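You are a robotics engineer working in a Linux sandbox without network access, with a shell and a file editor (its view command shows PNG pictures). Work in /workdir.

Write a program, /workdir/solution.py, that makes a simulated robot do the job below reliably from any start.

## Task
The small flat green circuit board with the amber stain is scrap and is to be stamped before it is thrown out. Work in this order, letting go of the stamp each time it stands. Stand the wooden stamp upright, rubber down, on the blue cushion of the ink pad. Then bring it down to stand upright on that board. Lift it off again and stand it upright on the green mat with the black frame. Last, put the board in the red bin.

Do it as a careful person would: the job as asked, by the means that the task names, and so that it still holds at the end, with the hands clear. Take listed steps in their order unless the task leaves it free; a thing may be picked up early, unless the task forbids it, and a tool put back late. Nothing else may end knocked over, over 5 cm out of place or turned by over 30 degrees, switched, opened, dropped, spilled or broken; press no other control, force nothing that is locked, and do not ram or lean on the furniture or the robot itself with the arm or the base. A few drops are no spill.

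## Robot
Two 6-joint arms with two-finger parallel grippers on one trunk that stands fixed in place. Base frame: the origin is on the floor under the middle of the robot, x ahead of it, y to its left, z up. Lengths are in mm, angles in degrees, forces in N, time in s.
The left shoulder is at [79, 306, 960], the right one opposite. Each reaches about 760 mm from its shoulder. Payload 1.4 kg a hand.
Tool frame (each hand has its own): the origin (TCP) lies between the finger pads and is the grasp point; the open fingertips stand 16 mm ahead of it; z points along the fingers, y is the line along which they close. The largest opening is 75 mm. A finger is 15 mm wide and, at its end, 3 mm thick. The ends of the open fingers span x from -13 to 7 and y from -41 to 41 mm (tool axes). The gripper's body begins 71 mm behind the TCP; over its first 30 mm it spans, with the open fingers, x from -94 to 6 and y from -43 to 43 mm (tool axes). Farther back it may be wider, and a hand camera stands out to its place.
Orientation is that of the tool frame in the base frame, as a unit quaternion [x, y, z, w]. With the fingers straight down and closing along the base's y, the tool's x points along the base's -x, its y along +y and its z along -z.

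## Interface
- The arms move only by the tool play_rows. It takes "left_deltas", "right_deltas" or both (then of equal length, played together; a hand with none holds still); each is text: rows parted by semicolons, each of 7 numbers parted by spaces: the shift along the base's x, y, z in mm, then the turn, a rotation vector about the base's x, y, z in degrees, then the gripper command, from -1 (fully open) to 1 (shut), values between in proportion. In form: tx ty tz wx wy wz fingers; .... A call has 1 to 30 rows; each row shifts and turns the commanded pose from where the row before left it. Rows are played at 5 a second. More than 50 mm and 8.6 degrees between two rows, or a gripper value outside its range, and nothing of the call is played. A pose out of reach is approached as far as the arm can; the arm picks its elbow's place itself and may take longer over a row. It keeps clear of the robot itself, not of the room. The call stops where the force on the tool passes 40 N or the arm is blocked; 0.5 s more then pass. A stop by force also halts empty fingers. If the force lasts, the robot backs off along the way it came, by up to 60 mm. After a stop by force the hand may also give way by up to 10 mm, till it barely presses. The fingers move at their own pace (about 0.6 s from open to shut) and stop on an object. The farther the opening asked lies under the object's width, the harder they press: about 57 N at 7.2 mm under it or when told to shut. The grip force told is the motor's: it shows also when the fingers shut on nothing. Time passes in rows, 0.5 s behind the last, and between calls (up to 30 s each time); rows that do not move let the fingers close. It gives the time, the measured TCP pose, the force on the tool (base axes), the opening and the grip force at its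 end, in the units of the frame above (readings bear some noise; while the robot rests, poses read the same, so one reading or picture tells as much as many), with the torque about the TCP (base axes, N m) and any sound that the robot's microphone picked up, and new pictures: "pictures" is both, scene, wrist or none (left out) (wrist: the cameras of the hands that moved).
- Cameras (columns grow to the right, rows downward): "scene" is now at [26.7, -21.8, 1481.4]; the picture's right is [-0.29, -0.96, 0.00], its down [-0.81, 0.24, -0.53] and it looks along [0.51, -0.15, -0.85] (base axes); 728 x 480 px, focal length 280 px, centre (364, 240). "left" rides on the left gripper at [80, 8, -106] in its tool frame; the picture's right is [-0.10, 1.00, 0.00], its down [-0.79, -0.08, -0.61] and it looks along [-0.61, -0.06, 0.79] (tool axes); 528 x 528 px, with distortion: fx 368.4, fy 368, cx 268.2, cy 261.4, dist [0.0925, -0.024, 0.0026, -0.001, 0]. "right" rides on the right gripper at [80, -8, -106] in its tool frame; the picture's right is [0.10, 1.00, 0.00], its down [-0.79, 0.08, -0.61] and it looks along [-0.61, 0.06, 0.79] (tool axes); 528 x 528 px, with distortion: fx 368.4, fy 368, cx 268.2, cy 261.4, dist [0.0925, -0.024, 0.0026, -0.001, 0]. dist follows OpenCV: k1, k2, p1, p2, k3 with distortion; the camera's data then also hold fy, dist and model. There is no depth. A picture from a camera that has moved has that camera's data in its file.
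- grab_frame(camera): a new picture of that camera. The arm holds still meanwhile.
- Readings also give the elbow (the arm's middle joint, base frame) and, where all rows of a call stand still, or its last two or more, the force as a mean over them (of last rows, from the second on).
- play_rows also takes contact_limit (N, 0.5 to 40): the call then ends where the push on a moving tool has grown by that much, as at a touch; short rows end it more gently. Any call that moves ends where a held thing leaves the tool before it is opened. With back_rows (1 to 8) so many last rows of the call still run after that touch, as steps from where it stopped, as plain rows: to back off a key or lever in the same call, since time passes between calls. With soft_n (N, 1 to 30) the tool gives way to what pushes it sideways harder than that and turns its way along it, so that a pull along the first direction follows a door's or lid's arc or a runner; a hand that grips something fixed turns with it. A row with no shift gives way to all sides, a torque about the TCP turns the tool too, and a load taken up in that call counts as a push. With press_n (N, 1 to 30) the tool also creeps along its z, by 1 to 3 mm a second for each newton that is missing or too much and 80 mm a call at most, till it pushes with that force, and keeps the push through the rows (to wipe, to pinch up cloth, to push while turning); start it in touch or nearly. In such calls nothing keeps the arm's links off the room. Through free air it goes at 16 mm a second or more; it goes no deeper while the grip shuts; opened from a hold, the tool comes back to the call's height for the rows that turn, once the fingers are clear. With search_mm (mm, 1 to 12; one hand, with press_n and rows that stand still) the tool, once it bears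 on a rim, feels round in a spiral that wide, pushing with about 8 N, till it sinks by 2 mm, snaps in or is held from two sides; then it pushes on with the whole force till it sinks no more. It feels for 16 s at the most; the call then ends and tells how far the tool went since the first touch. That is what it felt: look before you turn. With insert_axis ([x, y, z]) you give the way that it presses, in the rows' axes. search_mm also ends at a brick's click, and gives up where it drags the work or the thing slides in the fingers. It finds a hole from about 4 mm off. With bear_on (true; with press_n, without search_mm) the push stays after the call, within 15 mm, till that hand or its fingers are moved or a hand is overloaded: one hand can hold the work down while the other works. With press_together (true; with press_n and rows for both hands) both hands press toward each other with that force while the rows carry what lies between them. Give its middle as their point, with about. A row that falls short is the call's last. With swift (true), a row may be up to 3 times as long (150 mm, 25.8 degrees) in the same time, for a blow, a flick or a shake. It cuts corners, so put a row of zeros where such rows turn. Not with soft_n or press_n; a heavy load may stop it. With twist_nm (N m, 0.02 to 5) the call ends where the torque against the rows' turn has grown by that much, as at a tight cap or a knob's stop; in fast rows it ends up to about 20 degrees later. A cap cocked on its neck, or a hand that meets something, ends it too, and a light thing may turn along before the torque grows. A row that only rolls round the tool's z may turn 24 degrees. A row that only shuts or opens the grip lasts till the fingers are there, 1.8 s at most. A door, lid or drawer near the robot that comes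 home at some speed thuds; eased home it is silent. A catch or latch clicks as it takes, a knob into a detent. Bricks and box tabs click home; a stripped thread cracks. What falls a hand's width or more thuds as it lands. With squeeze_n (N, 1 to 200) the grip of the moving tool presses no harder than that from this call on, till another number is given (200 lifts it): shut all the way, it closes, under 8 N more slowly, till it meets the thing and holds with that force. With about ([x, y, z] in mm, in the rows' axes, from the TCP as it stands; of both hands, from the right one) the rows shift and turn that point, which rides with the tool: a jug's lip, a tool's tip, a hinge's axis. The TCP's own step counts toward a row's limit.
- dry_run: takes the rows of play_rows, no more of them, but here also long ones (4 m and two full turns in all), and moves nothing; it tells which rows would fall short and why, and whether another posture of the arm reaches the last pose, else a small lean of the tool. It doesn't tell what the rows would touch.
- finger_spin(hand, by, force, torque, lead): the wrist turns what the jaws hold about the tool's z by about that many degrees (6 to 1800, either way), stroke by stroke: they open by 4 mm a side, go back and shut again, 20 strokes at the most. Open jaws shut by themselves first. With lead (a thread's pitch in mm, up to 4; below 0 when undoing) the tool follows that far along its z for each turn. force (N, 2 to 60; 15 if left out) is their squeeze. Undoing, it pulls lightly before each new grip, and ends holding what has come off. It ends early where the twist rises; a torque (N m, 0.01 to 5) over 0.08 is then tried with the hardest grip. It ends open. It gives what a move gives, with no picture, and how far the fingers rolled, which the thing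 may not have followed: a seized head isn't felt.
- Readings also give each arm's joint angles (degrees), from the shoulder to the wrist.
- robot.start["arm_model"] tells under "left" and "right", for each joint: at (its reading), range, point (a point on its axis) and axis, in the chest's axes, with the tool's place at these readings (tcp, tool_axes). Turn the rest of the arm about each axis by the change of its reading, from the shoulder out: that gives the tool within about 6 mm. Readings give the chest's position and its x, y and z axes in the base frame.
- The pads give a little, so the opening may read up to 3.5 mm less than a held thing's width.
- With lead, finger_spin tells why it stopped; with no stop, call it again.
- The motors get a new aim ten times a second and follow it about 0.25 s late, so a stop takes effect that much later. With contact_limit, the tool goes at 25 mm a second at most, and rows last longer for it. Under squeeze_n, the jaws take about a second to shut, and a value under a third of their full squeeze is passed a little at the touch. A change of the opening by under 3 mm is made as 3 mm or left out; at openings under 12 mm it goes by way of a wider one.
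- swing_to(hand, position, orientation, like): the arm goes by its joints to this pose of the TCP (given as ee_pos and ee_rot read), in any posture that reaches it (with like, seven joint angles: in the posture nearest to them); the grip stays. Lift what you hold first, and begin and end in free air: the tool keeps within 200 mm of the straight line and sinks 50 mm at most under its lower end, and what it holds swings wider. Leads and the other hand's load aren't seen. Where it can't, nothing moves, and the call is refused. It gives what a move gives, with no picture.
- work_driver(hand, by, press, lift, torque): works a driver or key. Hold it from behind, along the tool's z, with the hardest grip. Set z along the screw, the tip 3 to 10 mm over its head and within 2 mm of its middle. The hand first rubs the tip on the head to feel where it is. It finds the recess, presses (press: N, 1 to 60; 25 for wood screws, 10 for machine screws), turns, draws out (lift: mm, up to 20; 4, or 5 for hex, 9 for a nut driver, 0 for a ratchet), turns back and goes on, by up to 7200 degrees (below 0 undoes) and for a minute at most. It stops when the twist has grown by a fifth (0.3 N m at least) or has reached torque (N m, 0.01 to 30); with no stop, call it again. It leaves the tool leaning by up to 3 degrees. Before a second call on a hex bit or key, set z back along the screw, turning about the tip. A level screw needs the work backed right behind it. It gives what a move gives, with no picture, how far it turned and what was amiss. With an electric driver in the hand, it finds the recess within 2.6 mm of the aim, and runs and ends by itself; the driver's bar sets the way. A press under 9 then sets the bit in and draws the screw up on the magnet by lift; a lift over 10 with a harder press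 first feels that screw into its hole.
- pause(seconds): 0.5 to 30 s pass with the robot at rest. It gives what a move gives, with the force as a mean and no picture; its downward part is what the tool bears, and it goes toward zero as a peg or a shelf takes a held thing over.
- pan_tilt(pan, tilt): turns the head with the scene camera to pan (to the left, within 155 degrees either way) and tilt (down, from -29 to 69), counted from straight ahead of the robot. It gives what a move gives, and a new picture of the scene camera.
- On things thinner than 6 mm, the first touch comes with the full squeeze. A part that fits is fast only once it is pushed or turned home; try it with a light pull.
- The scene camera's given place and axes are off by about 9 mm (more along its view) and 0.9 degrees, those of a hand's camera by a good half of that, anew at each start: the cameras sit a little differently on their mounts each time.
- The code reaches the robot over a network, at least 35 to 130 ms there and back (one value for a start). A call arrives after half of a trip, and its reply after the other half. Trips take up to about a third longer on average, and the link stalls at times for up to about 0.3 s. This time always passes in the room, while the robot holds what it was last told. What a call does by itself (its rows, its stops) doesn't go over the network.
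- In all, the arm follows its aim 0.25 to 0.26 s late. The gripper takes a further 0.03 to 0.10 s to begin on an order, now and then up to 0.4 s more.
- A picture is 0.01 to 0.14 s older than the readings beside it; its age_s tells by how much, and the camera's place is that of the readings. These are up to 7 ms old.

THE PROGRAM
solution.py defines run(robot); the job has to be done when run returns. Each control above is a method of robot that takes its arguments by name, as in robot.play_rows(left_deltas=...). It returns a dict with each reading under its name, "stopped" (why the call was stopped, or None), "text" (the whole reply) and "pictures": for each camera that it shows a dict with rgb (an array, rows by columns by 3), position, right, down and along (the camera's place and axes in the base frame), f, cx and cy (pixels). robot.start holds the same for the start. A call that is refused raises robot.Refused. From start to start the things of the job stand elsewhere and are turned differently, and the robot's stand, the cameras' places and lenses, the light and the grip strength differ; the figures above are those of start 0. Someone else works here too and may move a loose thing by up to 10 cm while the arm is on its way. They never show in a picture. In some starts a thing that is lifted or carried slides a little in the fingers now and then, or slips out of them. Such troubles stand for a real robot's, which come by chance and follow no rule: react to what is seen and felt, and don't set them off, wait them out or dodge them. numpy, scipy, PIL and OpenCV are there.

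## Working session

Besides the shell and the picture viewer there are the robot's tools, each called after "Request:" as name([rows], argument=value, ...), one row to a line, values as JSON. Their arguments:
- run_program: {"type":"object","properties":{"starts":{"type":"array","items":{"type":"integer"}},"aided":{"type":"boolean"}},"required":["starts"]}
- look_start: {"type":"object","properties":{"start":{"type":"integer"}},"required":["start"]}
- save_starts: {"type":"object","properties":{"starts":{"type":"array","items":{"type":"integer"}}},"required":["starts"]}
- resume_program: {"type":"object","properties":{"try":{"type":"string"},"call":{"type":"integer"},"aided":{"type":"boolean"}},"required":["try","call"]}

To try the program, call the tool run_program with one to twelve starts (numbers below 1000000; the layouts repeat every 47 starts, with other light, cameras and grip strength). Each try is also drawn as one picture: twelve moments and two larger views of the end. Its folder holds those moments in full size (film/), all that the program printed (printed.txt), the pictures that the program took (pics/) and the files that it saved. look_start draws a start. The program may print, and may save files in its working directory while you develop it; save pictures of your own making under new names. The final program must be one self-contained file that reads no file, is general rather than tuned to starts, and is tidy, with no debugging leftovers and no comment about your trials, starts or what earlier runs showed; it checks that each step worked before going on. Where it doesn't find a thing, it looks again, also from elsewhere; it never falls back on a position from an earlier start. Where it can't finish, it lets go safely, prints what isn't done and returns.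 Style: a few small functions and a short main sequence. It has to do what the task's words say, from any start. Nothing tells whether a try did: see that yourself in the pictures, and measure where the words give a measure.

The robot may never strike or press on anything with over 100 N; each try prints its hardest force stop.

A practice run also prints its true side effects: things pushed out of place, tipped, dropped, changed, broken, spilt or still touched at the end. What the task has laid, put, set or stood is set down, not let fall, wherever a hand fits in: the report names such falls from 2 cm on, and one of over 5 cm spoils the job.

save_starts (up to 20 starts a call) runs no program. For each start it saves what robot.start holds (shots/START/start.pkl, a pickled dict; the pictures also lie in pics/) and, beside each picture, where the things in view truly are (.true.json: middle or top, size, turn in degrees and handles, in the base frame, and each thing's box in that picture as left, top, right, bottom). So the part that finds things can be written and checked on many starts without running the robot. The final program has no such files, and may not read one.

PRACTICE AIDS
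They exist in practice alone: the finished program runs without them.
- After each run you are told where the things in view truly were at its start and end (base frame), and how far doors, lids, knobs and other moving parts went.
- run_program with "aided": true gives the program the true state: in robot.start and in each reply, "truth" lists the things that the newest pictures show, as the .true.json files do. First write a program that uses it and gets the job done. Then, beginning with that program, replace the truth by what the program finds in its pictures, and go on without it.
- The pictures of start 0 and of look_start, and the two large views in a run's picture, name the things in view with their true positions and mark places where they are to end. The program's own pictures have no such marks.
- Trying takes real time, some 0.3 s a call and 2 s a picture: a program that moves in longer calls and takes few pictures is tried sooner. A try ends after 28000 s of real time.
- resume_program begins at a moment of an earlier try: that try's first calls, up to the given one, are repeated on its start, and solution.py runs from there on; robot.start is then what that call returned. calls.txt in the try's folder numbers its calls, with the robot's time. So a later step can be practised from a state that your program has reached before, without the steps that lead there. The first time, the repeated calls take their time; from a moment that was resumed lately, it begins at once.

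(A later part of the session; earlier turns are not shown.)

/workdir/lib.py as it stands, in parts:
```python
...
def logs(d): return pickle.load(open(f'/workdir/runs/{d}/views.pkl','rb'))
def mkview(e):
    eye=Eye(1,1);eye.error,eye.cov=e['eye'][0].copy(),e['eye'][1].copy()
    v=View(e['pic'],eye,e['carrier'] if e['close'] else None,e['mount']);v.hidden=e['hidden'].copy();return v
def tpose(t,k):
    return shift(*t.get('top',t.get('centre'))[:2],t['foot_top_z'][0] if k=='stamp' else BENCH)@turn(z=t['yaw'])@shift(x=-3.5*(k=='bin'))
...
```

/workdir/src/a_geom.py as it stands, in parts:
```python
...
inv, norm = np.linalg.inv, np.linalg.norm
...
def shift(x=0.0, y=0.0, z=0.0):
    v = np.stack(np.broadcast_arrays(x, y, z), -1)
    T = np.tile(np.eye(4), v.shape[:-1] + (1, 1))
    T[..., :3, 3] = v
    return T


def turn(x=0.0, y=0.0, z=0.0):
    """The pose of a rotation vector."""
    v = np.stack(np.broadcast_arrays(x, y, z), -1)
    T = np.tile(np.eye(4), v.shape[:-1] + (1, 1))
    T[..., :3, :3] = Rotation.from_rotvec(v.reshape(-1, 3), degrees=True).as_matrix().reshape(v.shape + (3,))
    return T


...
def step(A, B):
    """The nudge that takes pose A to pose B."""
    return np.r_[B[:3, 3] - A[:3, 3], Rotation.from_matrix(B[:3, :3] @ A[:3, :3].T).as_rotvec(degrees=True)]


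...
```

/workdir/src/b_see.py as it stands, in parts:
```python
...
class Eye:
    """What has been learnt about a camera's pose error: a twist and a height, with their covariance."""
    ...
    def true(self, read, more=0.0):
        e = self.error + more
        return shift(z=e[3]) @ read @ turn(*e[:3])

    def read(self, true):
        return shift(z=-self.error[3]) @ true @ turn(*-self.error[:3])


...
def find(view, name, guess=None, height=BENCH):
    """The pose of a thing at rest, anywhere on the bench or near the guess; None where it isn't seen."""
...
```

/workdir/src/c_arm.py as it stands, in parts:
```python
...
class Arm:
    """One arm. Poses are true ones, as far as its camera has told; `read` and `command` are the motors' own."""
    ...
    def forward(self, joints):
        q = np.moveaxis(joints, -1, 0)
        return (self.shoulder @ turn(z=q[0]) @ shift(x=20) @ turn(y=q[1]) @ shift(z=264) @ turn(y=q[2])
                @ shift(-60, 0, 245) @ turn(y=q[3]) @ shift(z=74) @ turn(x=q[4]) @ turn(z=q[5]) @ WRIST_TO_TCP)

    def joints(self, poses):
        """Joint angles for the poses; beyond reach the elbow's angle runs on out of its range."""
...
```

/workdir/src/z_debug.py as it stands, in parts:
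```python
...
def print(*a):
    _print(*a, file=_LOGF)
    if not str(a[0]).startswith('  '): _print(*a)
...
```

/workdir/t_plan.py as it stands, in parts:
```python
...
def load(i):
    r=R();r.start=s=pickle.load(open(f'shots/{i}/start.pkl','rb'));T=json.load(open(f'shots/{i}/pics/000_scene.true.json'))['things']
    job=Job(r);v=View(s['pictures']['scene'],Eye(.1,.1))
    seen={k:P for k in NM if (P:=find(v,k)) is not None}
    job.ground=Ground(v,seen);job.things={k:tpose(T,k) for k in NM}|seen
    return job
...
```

```bash
cd /workdir && cat src/d_stamp.py src/e_board.py src/f_run.py src/z_debug.py mode_board.py
```

```text
# ---------------------------------------------------------------- the stamp

KNOB = shift(z=62)
RUBBER = box((-30, 30), (-15, 15), (0,))
BACK_OFF = shift(z=-80)


def spare(name, places):
    """How far the rubber stays inside a thing's surface, for stamp poses in that thing's frame."""
    return (SURFACES[name][:2] - abs(apply(places, RUBBER)[..., :2])).min((-1, -2))


def places_on(name):
    """Upright poses of the stamp in a thing's frame, and the risk of missing its surface with each."""
    y, yaw = grid((-24, -12, 0, 12, 24), range(0, 360, 10))
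    places = shift(0, y, SURFACES[name][2]) @ turn(z=yaw)
    room = spare(name, places)
    return places[room > 6], (risk(room, 7) + abs(y) / 200)[room > 6]


def reach_risk(arm, ground, tools):
    """The risk of reaching the stamp with these tool poses: coming in along the fingers, and lifting it."""
    ease = np.min([arm.ease(T) for T in (tools, tools @ BACK_OFF, shift(z=35) @ tools)], 0)
    room = np.min([ground.clearance(tools @ shift(z=back), GRIPPER) for back in (0, -40, -80)], 0)
    return risk(ease, 4) + risk(room, 8)


def plan_stamp(arms, ground, stamp, name, target):
    """The arm, and the grip on the knob, with which the stamp is best taken and stood on the target."""
    spin, tilt = grid(range(0, 360, 15), range(0, 71, 5))
    grips = KNOB @ aim(spin, tilt) @ shift(3, 0, 2)
    places, misses = places_on(name)
    plans = []
    for arm in arms:
        taking = reach_risk(arm, ground, stamp @ grips) + tilt / 400
        for i in np.flatnonzero(taking < 1):
            placing = reach_risk(arm, ground, target @ places @ grips[i]) + misses
            turning = abs(wrap(yaw_of(target @ places) - yaw_of(stamp))) / 2000
            plans.append((taking[i] + (placing + turning).min(), arm, grips[i]))
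    cost, arm, grip = min(plans, key=lambda plan: plan[0], default=(np.inf, None, None))
    print('plan', name, arm and arm.name, round(cost, 2), 'tilt', arm and round(180 - lean_of(grip)))
    if cost > 1.6:
        raise Trouble(f'no grip takes the stamp to the {name}')
    return arm, grip


def stamp_in_hand(arm, view, held):
    """The stamp's pose in the tool frame, as the hand's camera shows it."""
    seen = track(view, 'stamp', arm.pose() @ held, (8, 8, 8, 12, 12, 12))
    if seen is None or not 20 < arm.width() < 36:
        raise Trouble('the stamp is not in the hand')
    view.hidden |= view.draw(SHAPES['stamp'], seen, 5)
    arm.load = apply(inv(arm.pose()) @ seen, RUBBER)
    return inv(arm.pose()) @ seen


def take_stamp(job, arm, grip):
    """Closes in on the knob by sight, grips it and lifts the stamp. Gives its pose in the tool frame."""
    stamp = job.things['stamp']
    goal = stamp @ grip
    arm.travel(goal @ BACK_OFF, job.ground)
    for back, leeway in ((-40, 50), (0, 15), (0, 12), (0, 12)):
        seen = track(arm.look(), 'stamp', stamp, (30, 30, 8, 4, 4, 15))
        if seen is None or distance(seen, stamp) > leeway or abs(wrap(yaw_of(seen) - yaw_of(stamp))) > 20:
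            arm.move(arm.pose() @ shift(z=-80 * (back == 0)))
            raise Trouble('the stamp is not where it was')
        goal, stamp = shift(*(seen @ KNOB - stamp @ KNOB)[:3, 3]) @ goal, seen
        if norm(step(arm.pose(), goal)[:3]) < 2.5:
            break
        (arm.move if back else arm.settle)(goal @ shift(z=back))
    held = inv(arm.pose()) @ stamp
    arm.grip(0)
    job.things['stamp'], job.ground.stamp = stamp, None
    arm.move(shift(z=30) @ goal, 12)
    return stamp_in_hand(arm, arm.look(), held)


def lower_stamp(job, arm, place, held):
    """Sets the stamp down by feel, lets go and backs off. Gives the pose in which it then stands."""
    arm.settle(shift(z=25) @ place @ inv(held))
    held = stamp_in_hand(arm, arm.look(), held)
    height = arm.touch_down(place @ inv(held))
    print('touched at', round(height, 1))
    arm.relax()
    arm.grip(OPEN)
    job.ground.stamp = arm.pose() @ held
    arm.move(arm.pose() @ BACK_OFF)
    return track(arm.look(), 'stamp', job.ground.stamp, (10, 10, 5, 6, 6, 10))


def carry_stamp(job, arm, name, held):
    """Brings the stamp near the target and finds that again. Gives the place for the stamp, and its pose in the hand."""
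    places, misses = places_on(name)
    for _ in range(4):
        target = job.things[name]
        place = places[(reach_risk(arm, job.ground, target @ places @ inv(held)) + misses).argmin()]
        arm.travel(target @ place @ inv(held) @ shift(z=-60), job.ground)
        view = arm.look()
        held = stamp_in_hand(arm, view, held)
        seen = find(view, name, target)
        if seen is None:
            raise Trouble(f'the {name} is not where it was')
        job.things[name] = seen
        if distance(seen, target) < 40 and abs(wrap(yaw_of(seen) - yaw_of(target))) < 8:
            return seen @ place, held
    raise Trouble(f'the {name} keeps moving')


def stand_stamp(job, name):
    """Takes the stamp from wherever it is and stands it on the named thing."""
    job.survey('stamp', name)
    stamp, job.ground.stamp = job.ground.stamp, None
    arm, grip = plan_stamp(job.arms, job.ground, job.things['stamp'], name, job.things[name])
    job.ground.stamp = stamp
    job.calibrate(arm)
    held = take_stamp(job, arm, grip)
    place, held = carry_stamp(job, arm, name, held)
    stands = lower_stamp(job, arm, place, held)
    if stands is None or lean_of(stands) > 10 or spare(name, inv(job.things[name]) @ stands) < -3:
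        raise Trouble(f'the stamp does not stand upright on the {name}')


# ---------------------------------------------------------------- the board

BOARD = box((-80, -40, 0, 40, 80), (-50, 0, 50), (2.4,))
INSET = 16  # the grip lies this far inside both edges of a corner
PITCH = 20  # the hand points down by this much to pick the board up
TIPS = shift(-3, 0, -16)  # from a spot between the fingertips to the TCP
# The board is larger than the bin's floor. It goes in aslant, low corner first, into a corner at the bin's front (-1)
# or back (1): distance from the end wall and from the side wall, pitch and roll; on entering, and when seated.
SLANTS = {-1: ((24, 22, 20, 25), (-1, -2, 16, 18.5)), 1: ((32, 22, 14.5, 31), (7, -2, 11.5, 24))}


def board_grips():
    """Ways to pinch a corner, as the corner's signs, the heading of the fingers and the hand's roll."""
    return [((sx, sy), np.degrees(np.arctan2(-sy * np.sin(a), -sx * np.cos(a))), roll)
            for sx, sy, a, roll in product((-1, 1), (-1, 1), np.radians(range(-10, 101, 10)), (-90, 90))]


def grip_spot(grip):
    """The pinched spot in the board's frame, its x along the fingers."""
    (sx, sy), heading, _ = grip
    return shift(sx * (80 - INSET), sy * (50 - INSET), 3.2) @ turn(z=heading)


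def scoop_poses(grip):
    """Tool poses in the board's frame: in front of the corner, with a finger under it, and with it raised and pinched."""
    spot, hand = grip_spot(grip), aim(0, 90 - PITCH) @ turn(z=grip[2])
    length = apply(inv(spot), BOARD)[:, 0].max()
    return spot @ shift([-45, 11, 11], 0, [18, 16, length * np.sin(np.radians(PITCH)) + 8]) @ hand


def held_board(grip):
    """The pinched board's pose in the tool frame."""
    return inv(grip_spot(grip) @ aim(0, 90) @ turn(z=grip[2]))


def bin_poses(corner, end):
    """Poses of a board held by this corner, in the bin's frame: over the bin, entered, and seated."""
    flip = -end * corner[0]
    side = -flip * corner[1]
    poses = [shift(end * (75.5 - dx), side * (47 - dy), 3) @ turn(y=end * pitch) @ turn(x=-side * roll)
             @ turn(z=90 - 90 * flip) @ shift(80 * corner[0], 50 * corner[1], -2.4)
             for dx, dy, pitch, roll in SLANTS[end]]
    return np.array([shift(z=60) @ poses[0], *poses])


def bin_risk(job, arm, corner, held):
    """The risk of putting the board in, toward either end of the bin."""
    tools = job.things['bin'] @ np.array([bin_poses(corner, end) for end in SLANTS]) @ inv(held)
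    return risk(arm.ease(tools).min(1), 5) + risk(job.ground.clearance(tools, GRIPPER).min(1) + 25, 8)


def scoop_risk(job, arm, boards, grip):
    """The risk of picking the board up with this grip, for each of the board's poses."""
    tools = boards[:, None] @ scoop_poses(grip)
    points = apply(tools[:, 1], HAND)
    gap = job.ground.edge - np.where(points[..., 2] < BENCH + 5, points[..., 0], 0).max(-1)
    room = job.ground.clearance(tools, GRIPPER).min(1)
    return risk(arm.ease(tools).min(1), 5) + risk(gap - 3, 4) + risk(room, 8)


def plan_board(job, arm, board):
    """The grip for picking the board up where it lies, or else (None, where to slide it first)."""
    edge = job.ground.edge
    x, dy, dyaw = grid(range(26, 48, 4), range(-150, 151, 30), range(-60, 61, 10))
    goals = shift(edge + x, board[1, 3] + dy, BENCH) @ turn(z=yaw_of(board) + dyaw)
    sweep = np.array([nudged(board, np.outer(step(board, goal), (0.3, 0.6, 1))) for goal in goals])
    slide = (risk(x - 20.0, 4) + abs(dy) / 600 + abs(dyaw) / 200 + risk(0.5 * distance(goals, board) + 3 - abs(dyaw), 4)
             + (job.ground.clearance(sweep, BOARD).min(1) < -9) * 0.7)
    boards, grips = np.array([board, *goals]), board_grips()
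    costs = np.array([scoop_risk(job, arm, boards, grip) + bin_risk(job, arm, grip[0], held_board(grip)).min()
                      for grip in grips])
    best = (costs[:, 1:].min(0) + slide).argmin()
    print('board plan: here', costs[:, 0].min().round(2), 'there', costs[:, 1 + best].min().round(2), slide[best].round(2),
          'inside', round(board[0, 3] - edge), 'goal', x[best], dy[best], dyaw[best])
    if costs[:, 0].min() < min(costs[:, 1 + best].min() + 0.4, 1.2):
        return grips[costs[:, 0].argmin()], None
    if costs[:, 1 + best].min() > 2:
        raise Trouble('no grip takes the board to the bin')
    return None, goals[best]


def slide_board(job, arm, board, goal):
    """Presses both fingertips on the middle of the board and draws it to the goal."""
    path = nudged(board, np.outer(step(board, goal), np.linspace(0, 1, 5)))
    azimuth, tilt = grid(range(-90, 91, 10), range(10, 51, 5))
    hands = shift(z=4) @ aim(azimuth - yaw_of(board), tilt) @ TIPS
    tools = path[:, None] @ hands
    inside = apply(tools, FINGERS[:4])[..., 0].min((0, 2)) - job.ground.edge
    hand = hands[(risk(np.minimum(arm.ease(tools).min(0), arm.ease(shift(z=45) @ tools[0])), 5) + risk(inside - 5, 6)
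                  + risk(job.ground.clearance(tools, GRIPPER).min(0), 8) + tilt / 200).argmin()]
    arm.travel(shift(z=45) @ board @ hand, job.ground)
    arm.settle(shift(z=30) @ board @ hand)
    seen = find(arm.look(), 'board', board)
    if seen is None or distance(seen, board) > 20:
        raise Trouble('the board is not where it was')
    arm.touch_down(seen @ hand, 9)
    start, pressed = arm.pose(), arm.command
    goal = goal @ inv(board) @ start
    for _ in range(3):
        miss = step(arm.pose(), goal) * (1, 1, 0, 0, 0, 1)
        if abs(miss[0]) > 3:
            arm.follow(arm.line(nudged(arm.command, miss)), 14)
    print('slid', step(start, arm.pose()), 'asked', step(start, goal))
    arm.relax()
    arm.move(shift(z=45) @ arm.pose())
    return arm.pose() @ inv(start) @ shift(z=45 - 45) @ board


def bring_to_edge(job, arm):
    """Slides the board till a corner juts out over the bench's edge. Gives the grip for that corner."""
    for _ in range(6):
        board, view = job.inspect(arm, 'board')
        edges = front_edge(view, job.ground.edge + np.arange(-55, 75, 0.7), board[1, 3] + np.arange(-160, 160, 4))
        if len(edges) >= 10:
            job.ground.edge = np.median(edges)
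        print('edge', len(edges), job.ground.edge)
        grip, goal = plan_board(job, arm, board)
        if grip is not None and len(edges) >= 10:
            return grip
        if len(edges) < 10:
            goal = shift(x=35) @ goal
        moved = slide_board(job, arm, board, goal)
        job.things['board'] = shift(*moved[:2, 3], BENCH) @ turn(z=yaw_of(moved))
    raise Trouble('the board does not come to the edge')


def scoop_board(job, arm, grip):
    """Brings a finger under the jutting corner, raises the corner to the slant of the hand and pinches it."""
    board = job.things['board']
    front, under, raised = scoop_poses(grip)
    arm.travel(shift(z=45) @ board @ front, job.ground)
    seen = find(arm.look(), 'board', board)
    if seen is None or distance(seen, board) > 15:
        raise Trouble('the board is not where it was')
    arm.settle(seen @ front)
    arm.settle(seen @ under, 12)
    rise = arm.line(nudged(arm.eye.read(seen @ raised), arm.bias))[20::20]
    arm.play(rise, np.linspace(OPEN, 0, len(rise)))
    arm.grip(0)
    held = held_board(grip)
    arm.load = apply(held, BOARD)
    arm.move(shift(40, 0, 40) @ seen @ raised, 15)
    return board_in_hand(job, arm, held)


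def board_in_hand(job, arm, held):
    """The board's pose in the tool frame, turned between the pads as the head's camera shows it."""
    seen = track(job.head_view(), 'board', arm.pose() @ held, (25, 25, 5, 3, 3, 20))
    if seen is None:
        raise Trouble('the board is not in the hand')
    print('in hand', step(held, inv(arm.pose()) @ seen))
    return turn(y=step(held, inv(arm.pose()) @ seen)[4]) @ held


def seat_board(job, arm, corner, held):
    """Lowers the board into the bin by feel, slides it home, lets go and backs out."""
    end = list(SLANTS)[bin_risk(job, arm, corner, held).argmin()]
    over, entered, seated = bin_poses(corner, end) @ inv(held)
    arm.travel(job.things['bin'] @ over, job.ground)
    seen = find(arm.look(), 'bin', job.things['bin'])
    frame = job.things['bin'] if seen is None else seen
    arm.settle(frame @ shift(z=-20) @ over)
    height = arm.touch_down(frame @ entered, 5)
    arm.move(shift(z=height + 3) @ frame @ seated, 8)
    print('end', end, 'heights', height, arm.touch_down(frame @ shift(z=height - 8) @ seated, 5) + height - 8)
    arm.relax()
    arm.grip(16)
    job.head_view()
    arm.move(arm.pose() @ shift(z=-60), 10)


def bin_board(job):
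    """Gets the board off the bench by way of the bench's edge, and puts it in the bin."""
    arm = job.arms[1]
    job.survey('board', 'bin')
    job.calibrate(arm)
    job.inspect(arm, 'bin')
    grip = bring_to_edge(job, arm)
    held = scoop_board(job, arm, grip)
    seat_board(job, arm, grip[0], held)


def run(robot):
    job = Job(robot)
    for name in SURFACES:
        stand_stamp(job, name)
    bin_board(job)
    job.park()
    job.head_view()


# ======================================================================== DEBUG TAIL
import pickle, traceback, time, os
np.set_printoptions(precision=1, suppress=True, linewidth=220)
NM = {'mat': 'cleaning jig', 'board': 'freshly soldered board', 'cushion': 'ink pad', 'bin': 'red reject bin', 'stamp': 'rubber stamp'}
DBG = {'truth': {}, 'n': 0, 'views': [], 'log': []}
_vi = View.__init__
def _vinit(s, picture, *a):
    _vi(s, picture, *a); s.pic = picture
View.__init__ = _vinit
_LOGF = open('log.txt', 'w', buffering=1)
_print = print
def print(*a):
    _print(*a, file=_LOGF)
    if not str(a[0]).startswith('  '): _print(*a)
def _tr(name):
    t = DBG['truth'].get(NM[name] + ('_top' if name == 'cushion' else ''))
    return t
class _Spy:
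    def __init__(s, r):
        s.r, s.start, s.Refused = r, r.start, r.Refused
    def __getattr__(s, k):
        def call(**kw):
            r = getattr(s.r, k)(**kw); DBG['n'] += 1; DBG['t'] = r.get('t', DBG.get('t'))
            for t in r.get('truth') or []: DBG['truth'][t['name'] + ('_top' if 'top' in t else '')] = t
            ex = [x for x in r['text'].split('\n') if not x.startswith(('left_', 'right_', 'chest', 'head', 't:', 'truth', 'left joints', 'right joints', 'stopped in'))]
            if k != 'grab_frame' and (ex or r['stopped']): print('  #', DBG['n'], k, r['stopped'], ' | '.join(ex)[:260])
            return r
        return call
def _wrap(fn, kind):
    def f(view, name, *a, **k):
        view.last = None; e0 = (view.eye.error.copy(), view.eye.cov.copy())
        T = fn(view, name, *a, **k); t = _tr(name)
        DBG['views'].append((DBG['n'], kind, name, view.rgb.clip(0, 1.27).__mul__(200).astype(np.uint8), view.hidden.copy(), view.coloured(name), None if T is None else view.draw(SHAPES[name], T)))
        DBG['log'].append(dict(n=DBG['n'], kind=kind, name=name, args=a, pic=view.pic, carrier=view.carrier, mount=view.mount, close=view.close, hidden=view.hidden.copy(), eye=e0, T=T, truth={k: _tr(k) for k in NM}))
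        if view.close or T is None or kind == 'track' or name == 'stamp':
            s = '' if T is None else f"{T[:3, 3]} yaw {yaw_of(T):.0f} lean {lean_of(T):.1f}"
            if T is not None and t:
                c = apply(T, [[3.5 * (name == 'bin'), 0, 39 * (name == 'stamp')]])[0]
                s += f" err {c[:2] - t.get('top', t.get('centre'))[:2]} {wrap(yaw_of(T) - t['yaw'], 360 if name == 'bin' else 180):.0f} true z {t.get('foot_top_z', [0])[0]} tilt {t.get('tilt')}"
            print(f"  {DBG['n']} {kind} {name} {'hand' if view.close else 'head'} ov {view.last or 0:.2f} {s}", view.eye.error if view.close and name != 'stamp' else '')
        return T
    return f
find, track = _wrap(find, 'find'), _wrap(track, 'track')
_cm = camera_mount
def camera_mount(views):
    views[0].last = None; m = _cm(views); print('  mount', views[0].last); return m
_run = run
def run(robot):
    try: _run(_Spy(robot))
    except Trouble as e: print('TROUBLE', e)
    except Exception: print(traceback.format_exc()[-500:])
    os.makedirs('dbg', exist_ok=True)
    for k, (n, kind, name, rgb, hid, col, model) in enumerate(DBG['views']):
        im = rgb[..., ::-1].copy()
        for m, c in ((hid, (0, 255, 255)), (col, (255, 0, 255)), (model, (255, 0, 0))):
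            if m is not None: cv2.drawContours(im, cv2.findContours(m.astype(np.uint8), cv2.RETR_LIST, 1)[0], -1, c, 1)
        cv2.imwrite(f'dbg/{n:03d}_{name}{k}{"_scene" * (im.shape[0] != 528)}.jpg', im)
    pickle.dump(DBG['log'], open('views.pkl', 'wb'))
    print('end t', DBG['t'], 'calls', DBG['n'], 'cpu', round(time.process_time()))
def _run(robot):
    job = Job(robot)
    bin_board(job)
    job.park()
    job.head_view()
```

View /workdir/start0/pics/000_scene.png

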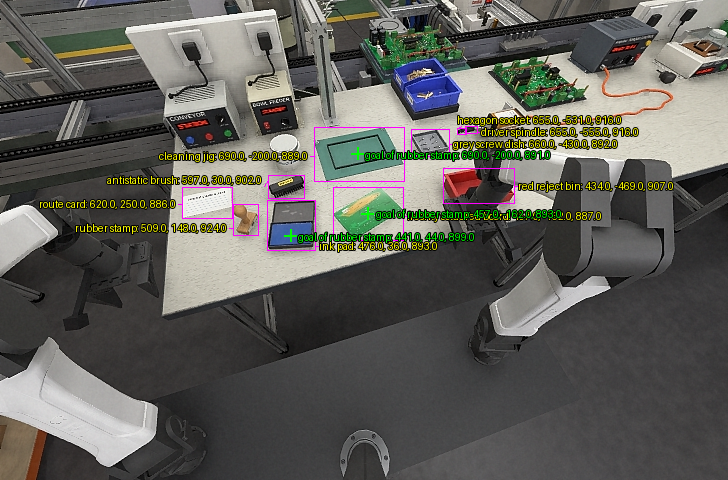

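```bash
cd /workdir && cat lib.py t_true.py t_hand.py && ls runs runs/013_start10 && cat runs/013_start0/log.txt && cat runs/013_start10/log.txt
```

```text
import sys,pickle,json,time,glob
exec(''.join(open(f'/workdir/src/{f}.py').read() for f in ('a_geom','b_see','c_arm','d_stamp','e_board')))
np.set_printoptions(precision=1,suppress=True,linewidth=200)
def logs(d): return pickle.load(open(f'/workdir/runs/{d}/views.pkl','rb'))
def mkview(e):
    eye=Eye(1,1);eye.error,eye.cov=e['eye'][0].copy(),e['eye'][1].copy()
    v=View(e['pic'],eye,e['carrier'] if e['close'] else None,e['mount']);v.hidden=e['hidden'].copy();return v
def tpose(t,k):
    return shift(*t.get('top',t.get('centre'))[:2],t['foot_top_z'][0] if k=='stamp' else BENCH)@turn(z=t['yaw'])@shift(x=-3.5*(k=='bin'))
def overlay(v,name,T=None,rays=None):
    im=(v.rgb.clip(0,1.27)*200).astype(np.uint8)[...,::-1].copy()
    for m,c in ((v.hidden,(0,255,255)),(v.coloured(name),(255,0,255)),(None if T is None else v.draw(SHAPES[name],T),(255,0,0))):
        if m is not None: cv2.drawContours(im,cv2.findContours(m.astype(np.uint8),cv2.RETR_LIST,1)[0],-1,c,1)
    if rays is not None:
        for u in v.pixels(apply(v.pose(),np.c_[rays,np.ones(len(rays))]*100)): cv2.circle(im,tuple(u.round().astype(int)),1,(0,0,255),-1)
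    return im
exec(open('/workdir/lib.py').read())
class R: pass
r=R();r.start=pickle.load(open('shots/0/start.pkl','rb'));a=Arm(r,'right')
for d in sys.argv[1:]:
  for e in logs(d):
    k=e['name']
    if e['close'] and k in('board','bin') and e['kind']=='find':
        v=mkview(e);v.eye=Eye(8,20);T=find(v,k,e['args'][0])
        if T is None: continue
        P=tpose(e['truth'][k],k)
        if k=='board' and P[:3,0]@T[:3,0]<0: P=P@turn(z=180)
        true=P@inv(T)@v.eye.true(e['carrier']);s=step(e['carrier'],true)
        print(d[-3:],e['n'],k,'q',a.joints(e['carrier']).round().astype(int),'dTCP',s[:3],'rot',s[3:],'tool',e['carrier'][:3,:3].T@s[3:],'dq',a.joints(true)-a.joints(e['carrier']),round(v.cost))
exec(open('/workdir/lib.py').read())
for d in sys.argv[1:]:
    eye=None;print(d)
    for e in logs(d):
        if not e['close']: continue
        v=mkview(e);k=e['name']
        if eye is None: eye=v.eye
        else: eye.cov=eye.cov+np.diag([0.4, 0.4, 0.4, 1.5])**2
        if k!='stamp': v.eye=eye
        v.last=v.cost=0;T=(find if e['kind']=='find' else track)(v,k,*e['args']);t=e['truth'][k]
        if T is None: print(e['n'],k,'none %.2f %.0f'%(v.last,v.cost));continue
        c=apply(T,[[3.5*(k=='bin'),0,39*(k=='stamp')]])[0]
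        print(e['n'],k,'ov %.2f cost %.0f'%(v.last,v.cost),'err',c[:2]-t.get('top',t.get('centre'))[:2],round(wrap(yaw_of(T)-t['yaw'],180)),v.eye.error if k!='stamp' else (round(T[2,3]-t['foot_top_z'][0]),round(lean_of(T)),t['tilt']))
runs:
002_start1
005_start1
006_start1
007_start1
007_start21
007_start24
008_start1
009_start10
009_start29
010_start0
011_start0
012_start0
012_start45
012_start9
013_start0
013_start10

runs/013_start10:
calls.txt
dbg
film
film.png
log.txt
pics
printed.txt
solution.py
views.pkl
  5 find stamp head ov 0.75 [526.4 151.  879.6] yaw 151 lean 2.9 err [15.5  2.4] 0 true z 885.0 tilt 0 
  mount (array([-2.6, -0.5,  3.4]), np.float64(0.6978438752764228), array([162.8, 213. , 371.6, 229. ]))
  11 find board hand ov 0.98 [ 462.8 -160.8  884.8] yaw 115 lean 0.1 err [5.8 1.2] 5 true z 885.0 tilt 0 [-3.3 -3.5  1.2  6.4]
  11 find board hand ov 0.98 [ 467.  -170.   886.4] yaw 114 lean 0.4 err [10. -8.] 4 true z 885.0 tilt 0 [-3.9 -3.   3.7  5.3]
  11 find board hand ov 0.96 [ 454.8 -157.   885.1] yaw 112 lean 0.6 err [-2.2  5. ] 2 true z 885.0 tilt 0 [-3.3 -3.4  3.2  4.5]
  13 find bin hand ov 0.98 [ 436.5 -463.4  884.6] yaw 90 lean 0.1 err [2.4 9.1] 3 true z 885.0 tilt 0 [-3.6 -3.8  3.6  7. ]
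  15 find board hand ov 0.98 [ 463.6 -163.1  885. ] yaw 113 lean 0.2 err [ 6.6 -1.1] 3 true z 885.0 tilt 0 [-2.9 -3.9  3.9  5. ]
edge 0 326.0
board plan: here 12257623213.17 there 0.09 0.11 inside 138 goal 38.0 0.0 20.0
  19 find board hand ov 0.97 [ 464.1 -165.2  885.2] yaw 111 lean 0.3 err [ 7.1 -3.2] 1 true z 885.0 tilt 0 [-1.3 -3.8  5.7  3.4]
slid [-62.9   2.7   0.4   1.9  -6.5  20.1] asked [-64.3   0.1  -0.   -0.   -0.2  20. ]
  30 find board hand ov 0.98 [ 403.3 -168.8  884.9] yaw 124 lean 0.1 err [ 9.3 -6.8] 0 true z 885.0 tilt 0 [-1.6 -3.9  6.1  4.2]
edge 37 324.7000000000002
board plan: here 1663.24 there 0.09 0.03 inside 79 goal 34.0 0.0 0.0
  34 find board hand ov 0.98 [ 400.2 -170.   885.1] yaw 126 lean 0.2 err [ 6.2 -8. ] 2 true z 885.0 tilt 0 [-2.9 -3.3  4.3  2.6]
slid [-44.6   0.7  -1.    0.2  -5.1   0.3] asked [-44.6  -0.    0.1   0.1   0.    0. ]
  44 find board hand ov 0.98 [ 357.2 -162.7  884.9] yaw 126 lean 0.2 err [ 5.2 -2.7] 2 true z 885.0 tilt 0 [-2.3 -4.   3.8  3.3]
edge 30 317.1000000000004
board plan: here 0.14 there 0.08 0.09 inside 40 goal 34.0 -30.0 0.0
  46 find board hand ov 0.88 [ 394.1 -139.2  885.8] yaw 127 lean 0.2 err [42.1 20.8] 3 true z 885.0 tilt 0 [-3.5 -4.2  8.2 -5.1]
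TROUBLE the board is not where it was
end t 84.8 calls 46 cpu 11
  5 find stamp head ov 0.87 [476.1 373.5 881.9] yaw 64 lean 1.6 err [ 6.8 15.4] 1 true z 885.0 tilt 0 
  mount (array([ 0.6,  0.6, -5.4]), np.float64(0.7278441673303474), array([168.2, 209. , 363. , 227. ]))
  11 find board hand ov 0.99 [480.5 -84.  885. ] yaw 38 lean 0.1 err [2.5 6. ] -2 true z 885.0 tilt 0 [ 1.8  2.  -0.7 -1.3]
  11 find board hand ov 0.98 [479.8 -85.4 884.4] yaw 39 lean 0.4 err [1.8 4.6] -1 true z 885.0 tilt 0 [ 2.2  1.3 -2.2 -1.4]
  11 find board hand ov 0.98 [484.3 -85.3 885.2] yaw 39 lean 0.4 err [6.3 4.7] -1 true z 885.0 tilt 0 [ 1.8  1.7 -2.  -0.7]
  13 find bin hand ov 0.98 [ 481.6 -482.6  885. ] yaw 99 lean 0.3 err [ 5.  -3.2] 0 true z 885.0 tilt 0 [ 0.1  2.  -2.4 -0.7]
  15 find board hand ov 0.99 [479.1 -81.7 885. ] yaw 40 lean 0.2 err [1.1 8.3] 0 true z 885.0 tilt 0 [ 0.6  1.9 -2.6 -1.2]
edge 0 320.0
board plan: here 136870170909.33 there 0.17 0.16 inside 159 goal 38.0 0.0 -30.0
  19 find board hand ov 0.95 [479.7 -82.6 885.1] yaw 40 lean 0.2 err [1.7 7.4] 0 true z 885.0 tilt 0 [ 0.9  1.9 -2.7 -1.7]
slid [-87.7  -0.4  -0.3   1.7  -2.8 -30. ] asked [-85.2  -0.5  -0.   -0.2  -0.  -30. ]
  30 find board hand ov 0.99 [397.6 -83.3 885. ] yaw 13 lean 0.1 err [1.6 6.7] -0 true z 885.0 tilt 0 [ 1.3  1.5 -2.4 -1.7]
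edge 30 319.0500000000002
board plan: here 443.54 there 0.14 0.06 inside 79 goal 38.0 30.0 0.0
  36 find board hand ov 0.88 [404.  -89.2 884.3] yaw 11 lean 0.2 err [8.  0.8] -2 true z 885.0 tilt 0 [3.4 2.1 0.  6.2]
slid [-38.7  31.9   0.9   0.5  -3.1   0.3] asked [-40.6  30.    0.    0.   -0.1   0. ]
  45 find board hand ov 0.99 [364.  -58.  885.5] yaw 9 lean 0.1 err [2. 3.] -4 true z 885.0 tilt 0 [3.4 2.7 0.8 0.7]
edge 33 324.75000000000045
board plan: here 0.11 there 0.08 0.07 inside 39 goal 38.0 30.0 0.0
  47 find board hand ov 0.82 [364.6 -50.  885.2] yaw 22 lean 0.1 err [ 2.6 11. ] 9 true z 885.0 tilt 0 [  0.1   3.5 -12.8   4.2]
  55 track board head ov 0.90 [406.9 -52.  943. ] yaw 13 lean 24.4 err [4.9 9. ] 0 true z 905.0 tilt 23 
in hand [ 3.5  7.4  0.  -2.5  8.1  8.1]
  57 find bin hand ov 0.96 [ 463.6 -491.   885.1] yaw 98 lean 0.4 err [-12.9 -11.5] -1 true z 885.0 tilt 0 [ -0.2   4.  -12.5   2.7]
end -1 heights 6.043282404071078 11.056632503312585
end t 138.3 calls 74 cpu 13
```

```bash
cd /workdir && python t_true.py 013_start0 013_start10
```

```text
rt0 11 board q [18 13 82 65  0 -1] dTCP [-7.6  3.9  6.6] rot [ 4.5 -2.3 -5.4] tool [-1.4 -3.7  6.2] dq [-0.4 -4.8  5.  -3.9 -1.4  5.9] 1
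rt0 11 board q [24 16 77 70 11 33] dTCP [-6.4  7.9  5.6] rot [ 5.5 -2.8 -5.4] tool [-3.7 -1.9  7.1] dq [ 0.  -4.9  5.6 -4.4 -1.9  6.5] 1
rt0 11 board q [ 12  17  76  71 -12 -36] dTCP [-7.7  1.3  6.3] rot [ 3.4 -2.1 -5.1] tool [ 1.2 -4.   5. ] dq [-0.7 -5.   5.5 -4.5 -1.4  5.2] 1
rt0 13 bin q [-22  13  82  68   2  -6] dTCP [-1.8 -6.5  7.3] rot [ 3.1 -5.3 -5.5] tool [-2.6 -3.8  6.8] dq [-3.4 -3.   2.4 -3.  -4.   3.6] 3
rt0 15 board q [21 16 79 69  4 -3] dTCP [-7.8  4.9  4.8] rot [ 4.7 -2.7 -5.5] tool [-1.6 -3.8  6.5] dq [-0.4 -5.   5.6 -4.4 -1.7  6. ] 1
rt0 19 board q [ 21  34  71  64   1 -13] dTCP [-7.2  3.9  3.2] rot [ 3.8 -2.5 -5.8] tool [-0.7 -3.7  6.3] dq [-0.3 -4.9  7.  -5.6 -1.4  6. ] 1
rt0 30 board q [24  3 95 67  3 -2] dTCP [-8.4  6.4  4.7] rot [ 4.7 -2.  -5.3] tool [-1.9 -3.6  6.2] dq [-0.1 -4.4  3.7 -3.  -1.8  6. ] 1
rt0 34 board q [21 26 82 66  4 15] dTCP [-5.7  7.6  2.5] rot [ 3.8 -2.7 -5.7] tool [-2.9 -2.9  6.1] dq [-0.1 -4.5  5.7 -4.8 -1.9  5.8] 1
rt0 44 board q [25  0 96 73  2 -9] dTCP [-7.9  6.1  3.2] rot [ 4.3 -2.5 -5.7] tool [-1.  -4.   6.3] dq [ 0.  -4.4  3.6 -3.1 -1.4  6.2] 1
rt0 46 board q [ 77  27 110  80  67  35] dTCP [-26.   -5.9 -16.2] rot [ 8.9 -3.1 -4.9] tool [-1.6  1.6 10.4] dq [ 3.4  0.7  1.5  3.4 -4.4 16.6] 2
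t10 11 board q [27 23 68 68 -1 -3] dTCP [-1.5 -7.1 -1.2] rot [-2.8  0.7  1.7] tool [ 1.3  2.  -2.3] dq [ 0.1  0.9 -1.3  2.3  1.5 -2.3] 0
t10 11 board q [34 21 73 65 14 31] dTCP [-3.1 -4.6 -2.5] rot [-3.3  0.4  1.7] tool [ 2.3  0.4 -2.9] dq [ 0.7  0.6 -0.4  1.5  2.  -1.9] 1
t10 11 board q [ 19  22  72  67 -16 -38] dTCP [-1.5 -4.6 -1. ] rot [-2.9  0.5  2. ] tool [ 0.1  2.8 -2.3] dq [ 0.5  1.2 -1.9  2.8  2.  -2.4] 0
t10 13 bin q [-24  17  77  64  -3  -2] dTCP [-4.8  2.  -0.2] rot [0.3 2.3 2.3] tool [-0.4  2.3 -2.3] dq [ 0.2  1.2 -2.   3.1 -0.2 -2.3] 3
t10 15 board q [26 21 71 66 -2 -1] dTCP [-1.9 -6.8 -1.4] rot [-2.6  0.7  1.6] tool [ 1.2  1.9 -2.2] dq [ 0.   0.8 -1.1  2.2  1.3 -2.2] 0
t10 19 board q [27 34 71 53  2 10] dTCP [-1.5 -5.5 -2.6] rot [-3.4  0.4  1.8] tool [ 2.2  1.5 -2.8] dq [ 0.5  1.  -1.4  2.1  2.2 -2.3] 4
t10 30 board q [33 11 83 70  0  6] dTCP [-1.7 -7.1 -2.1] rot [-2.2  0.3  2.2] tool [ 1.2  1.3 -2.6] dq [-0.   0.1  0.2  1.1  1.1 -2.6] 1
t10 36 board q [31 27 79 63  5 33] dTCP [-3.5 -4.2 -0.6] rot [-2.6  0.4  2.4] tool [ 2.   0.4 -2.8] dq [ 0.6  0.5 -0.6  1.6  1.6 -2.1] 1
t10 45 board q [38  9 87 67 -4 -2] dTCP [ 0.2 -7.6 -2.3] rot [-2.8 -0.1  1.9] tool [ 1.6  1.9 -2.3] dq [ 0.1  0.6 -0.4  1.6  1.8 -2.3] 1
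t10 47 board q [ 83   0 139   4  60 -40] dTCP [  0.4 -13.1   8.3] rot [-4.6 -0.4  1.4] tool [-0.6  0.6 -4.7] dq [-0.3 -3.4  1.2  3.4 -0.2 -3.7] 1
t10 57 bin q [ 7 28 85 25 70 -3] dTCP [-19.1   1.3   6.6] rot [ 2.1 -2.5  3.8] tool [-3.7 -2.7  2. ] dq [ 0.1 -8.6 11.1 -8.8 -3.8 -3.8] 1
```

```bash
cd /workdir && cat > t_joint.py <<'E'
exec(open('/workdir/lib.py').read())
class R: pass
r=R();r.start=pickle.load(open('shots/0/start.pkl','rb'));a=Arm(r,'right')
for d in sys.argv[1:]:
  data=[]
  for e in logs(d):
    k=e['name']
    if e['close'] and k in('board','bin') and e['kind']=='find':
        v=mkview(e);v.eye=Eye(8,20);T=find(v,k,e['args'][0])
        if T is None: continue
        P=tpose(e['truth'][k],k)
        if k=='board' and P[:3,0]@T[:3,0]<0: P=P@turn(z=180)
        data.append((e['n'],e['carrier'],P@inv(T)@v.eye.true(e['carrier'])))
  def model(x,C):
    q=a.joints(C); return a.forward(q+x[:6])@inv(a.forward(q))@C@shift(*x[6:9])@turn(*x[9:12])
  def res(x,data): return np.r_[np.concatenate([step(model(x,C),T)/(1.5,1.5,1.5,.4,.4,.4) for n,C,T in data]),x[:6]/3,x[6:9]/2,x[9:12]/.6]
  for sub in (data[:9],data):
    x=least_squares(res,np.zeros(12),args=(sub,)).x
    print(d,x)
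    for n,C,T in data: print(n,a.joints(C).round().astype(int),step(model(x,C),T))
E
python t_joint.py 013_start0 013_start10
```

```text
013_start0 [-0.6 -2.8  2.4 -3.  -2.   5.4  5.9 -0.7 -0.9  0.1 -0.3  0.3]
11 [18 13 82 65  0 -1] [-1.5 -0.4  1.1 -0.3 -0.2 -0.2]
11 [24 16 77 70 11 33] [-2.   0.4 -0.6  0.6 -0.1 -0.1]
11 [ 12  17  76  71 -12 -36] [-2.   0.7  0.2 -0.7 -0.6  0.2]
13 [-22  13  82  68   2  -6] [  0.3 -13.5   2.7   1.2  -0.5  -0.1]
15 [21 16 79 69  4 -3] [-1.8  0.9 -0.3  0.  -0.2 -0.1]
19 [ 21  34  71  64   1 -13] [-3.   1.  -4.8 -0.5 -0.1 -0.2]
30 [24  3 95 67  3 -2] [-1.6  2.2  2.5  0.   0.   0.2]
34 [21 26 82 66  4 15] [-1.4  1.2 -3.7  0.2  0.   0.3]
44 [25  0 96 73  2 -9] [-0.7  2.6  2.4 -0.2 -0.3 -0. ]
46 [ 77  27 110  80  67  35] [-18.4   6.1  -8.5   0.5  -1.1  -1.6]
013_start0 [ -0.5  -2.6   4.8  -6.1  -2.2   5.6   5.9  -1.2 -12.7   0.4   0.2   0.3]
11 [18 13 82 65  0 -1] [-1.3 -0.6  1.1 -0.2 -0.2 -0.1]
11 [24 16 77 70 11 33] [-1.4 -2.2 -0.6  0.3 -0.3 -0. ]
11 [ 12  17  76  71 -12 -36] [-3.7  2.4  0.2 -0.5 -0.3  0.3]
13 [-22  13  82  68   2  -6] [ -0.3 -14.    2.5   1.2  -0.5  -0. ]
15 [21 16 79 69  4 -3] [-2.  -0.3 -0.4  0.1 -0.2  0. ]
19 [ 21  34  71  64   1 -13] [-2.3  0.5 -4.7 -0.4  0.  -0. ]
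30 [24  3 95 67  3 -2] [-1.5  1.4  2.2  0.   0.   0.3]
34 [21 26 82 66  4 15] [-1.   0.2 -3.8  0.1 -0.1  0.4]
44 [25  0 96 73  2 -9] [-1.7  1.4  2.  -0.1 -0.3  0.1]
46 [ 77  27 110  80  67  35] [-7.1  5.  -1.9  0.1 -0.9 -1. ]
013_start10 [ 0.5  0.7 -0.9  1.8  1.9 -2.   0.7 -0.3  0.  -0.4  0.2 -0.1]
11 [27 23 68 68 -1 -3] [ 0.9 -1.6  0.5 -0.1  0.1 -0.2]
11 [34 21 73 65 14 31] [-0.3  1.1 -1.2 -0.4 -0.2 -0.1]
11 [ 19  22  72  67 -16 -38] [ 0.3  0.1  1.4 -0.3 -0.1  0.1]
13 [-24  17  77  64  -3  -2] [ 0.9  3.9  1.6  1.6 -0.1  0.5]
15 [26 21 71 66 -2 -1] [ 0.5 -1.4  0.6  0.1  0.1 -0.2]
19 [27 34 71 53  2 10] [ 1.6 -0.3 -0.2 -0.7 -0.3 -0. ]
30 [33 11 83 70  0  6] [-0.1 -0.9 -1.5  0.4 -0.1  0.1]
36 [31 27 79 63  5 33] [-0.4  1.5  0.5 -0.1 -0.2  0.1]
45 [38  9 87 67 -4 -2] [ 1.  -1.4 -1.6 -0.2 -0.2 -0.2]
47 [ 83   0 139   4  60 -40] [  0.3 -11.    3.1  -0.8   1.    1.3]
57 [ 7 28 85 25 70 -3] [-14.8   0.4   3.7   4.1  -5.9   3.9]
013_start10 [ 1.3 -0.9  1.6 -0.1  2.6 -1.4  0.2 -4.1 -0.  -1.3  0.7  0.2]
11 [27 23 68 68 -1 -3] [ 1.6 -1.3  0.5 -0.7  0.2 -0.2]
11 [34 21 73 65 14 31] [ 2.5  2.6 -1.3 -1.6  0.5 -0.2]
11 [ 19  22  72  67 -16 -38] [ 0.1 -1.3  1.7 -0.1 -0.2  0. ]
13 [-24  17  77  64  -3  -2] [2.1 3.6 2.6 1.3 0.4 0.4]
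15 [26 21 71 66 -2 -1] [ 1.5 -0.9  0.8 -0.5  0.3 -0.2]
19 [27 34 71 53  2 10] [ 3.6 -0.1 -1.2 -1.5  0.  -0.1]
30 [33 11 83 70  0  6] [ 0.9  0.9  0.6 -0.3  0.1  0.2]
36 [31 27 79 63  5 33] [ 2.8  3.5  1.1 -1.1  0.6  0.2]
45 [38  9 87 67 -4 -2] [ 1.7  0.4  0.8 -0.8 -0.2 -0.2]
47 [ 83   0 139   4  60 -40] [ 2.9 -5.8  0.9 -2.1  0.7  1.8]
57 [ 7 28 85 25 70 -3] [-8.7 -3.1 -0.8  3.2 -4.4  3.7]
```

```bash
cd /workdir && ls runs/013_start10/dbg runs/013_start10/pics | grep -v json | tr '\n' ' '; cat mont.py
```

```text
runs/013_start10/dbg: 005_bin3_scene.jpg 005_board1_scene.jpg 005_cushion0_scene.jpg 005_mat2_scene.jpg 005_stamp4_scene.jpg 011_board5.jpg 011_board6.jpg 011_board7.jpg 013_bin8.jpg 015_board9.jpg 019_board10.jpg 030_board11.jpg 036_board12.jpg 045_board13.jpg 047_board14.jpg 055_board15_scene.jpg 057_bin16.jpg  runs/013_start10/pics: 000_left.png 000_right.png 000_scene.png 007_scene.png 010_right.png 012_right.png 015_right.png 018_right.png 020_right.png 025_right.png 039_right.png 046_right.png 057_right.png 060_right.png 070_scene.png 073_right.png 089_scene.png 093_scene.png import sys,cv2,numpy as np
# mont.py out cols scale files...
out,cols,sc=sys.argv[1],int(sys.argv[2]),float(sys.argv[3])
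ims=[]
for f in sys.argv[4:]:
    im=cv2.imread(f)
    if 'scene' not in f and im.shape[0]==528: im=im[::-1,::-1].copy()
    im=cv2.resize(im,None,fx=sc,fy=sc,interpolation=cv2.INTER_AREA if sc<1 else cv2.INTER_CUBIC)
    cv2.putText(im,f.split('/')[-1][:-4],(4,16),0,0.5,(0,255,255),1);ims.append(im)
H=max(i.shape[0] for i in ims);W=max(i.shape[1] for i in ims)
ims=[cv2.copyMakeBorder(i,0,H-i.shape[0],0,W-i.shape[1],0) for i in ims]
while len(ims)%cols: ims.append(ims[0]*0)
cv2.imwrite(out,np.vstack([np.hstack(ims[k:k+cols]) for k in range(0,len(ims),cols)]))
```

```bash
cd /workdir && d=runs/013_start10 && python mont.py v/a.png 2 0.9 $d/dbg/047_board14.jpg $d/dbg/057_bin16.jpg $d/pics/070_scene.png $d/pics/089_scene.png
```

```text
(no output)
```

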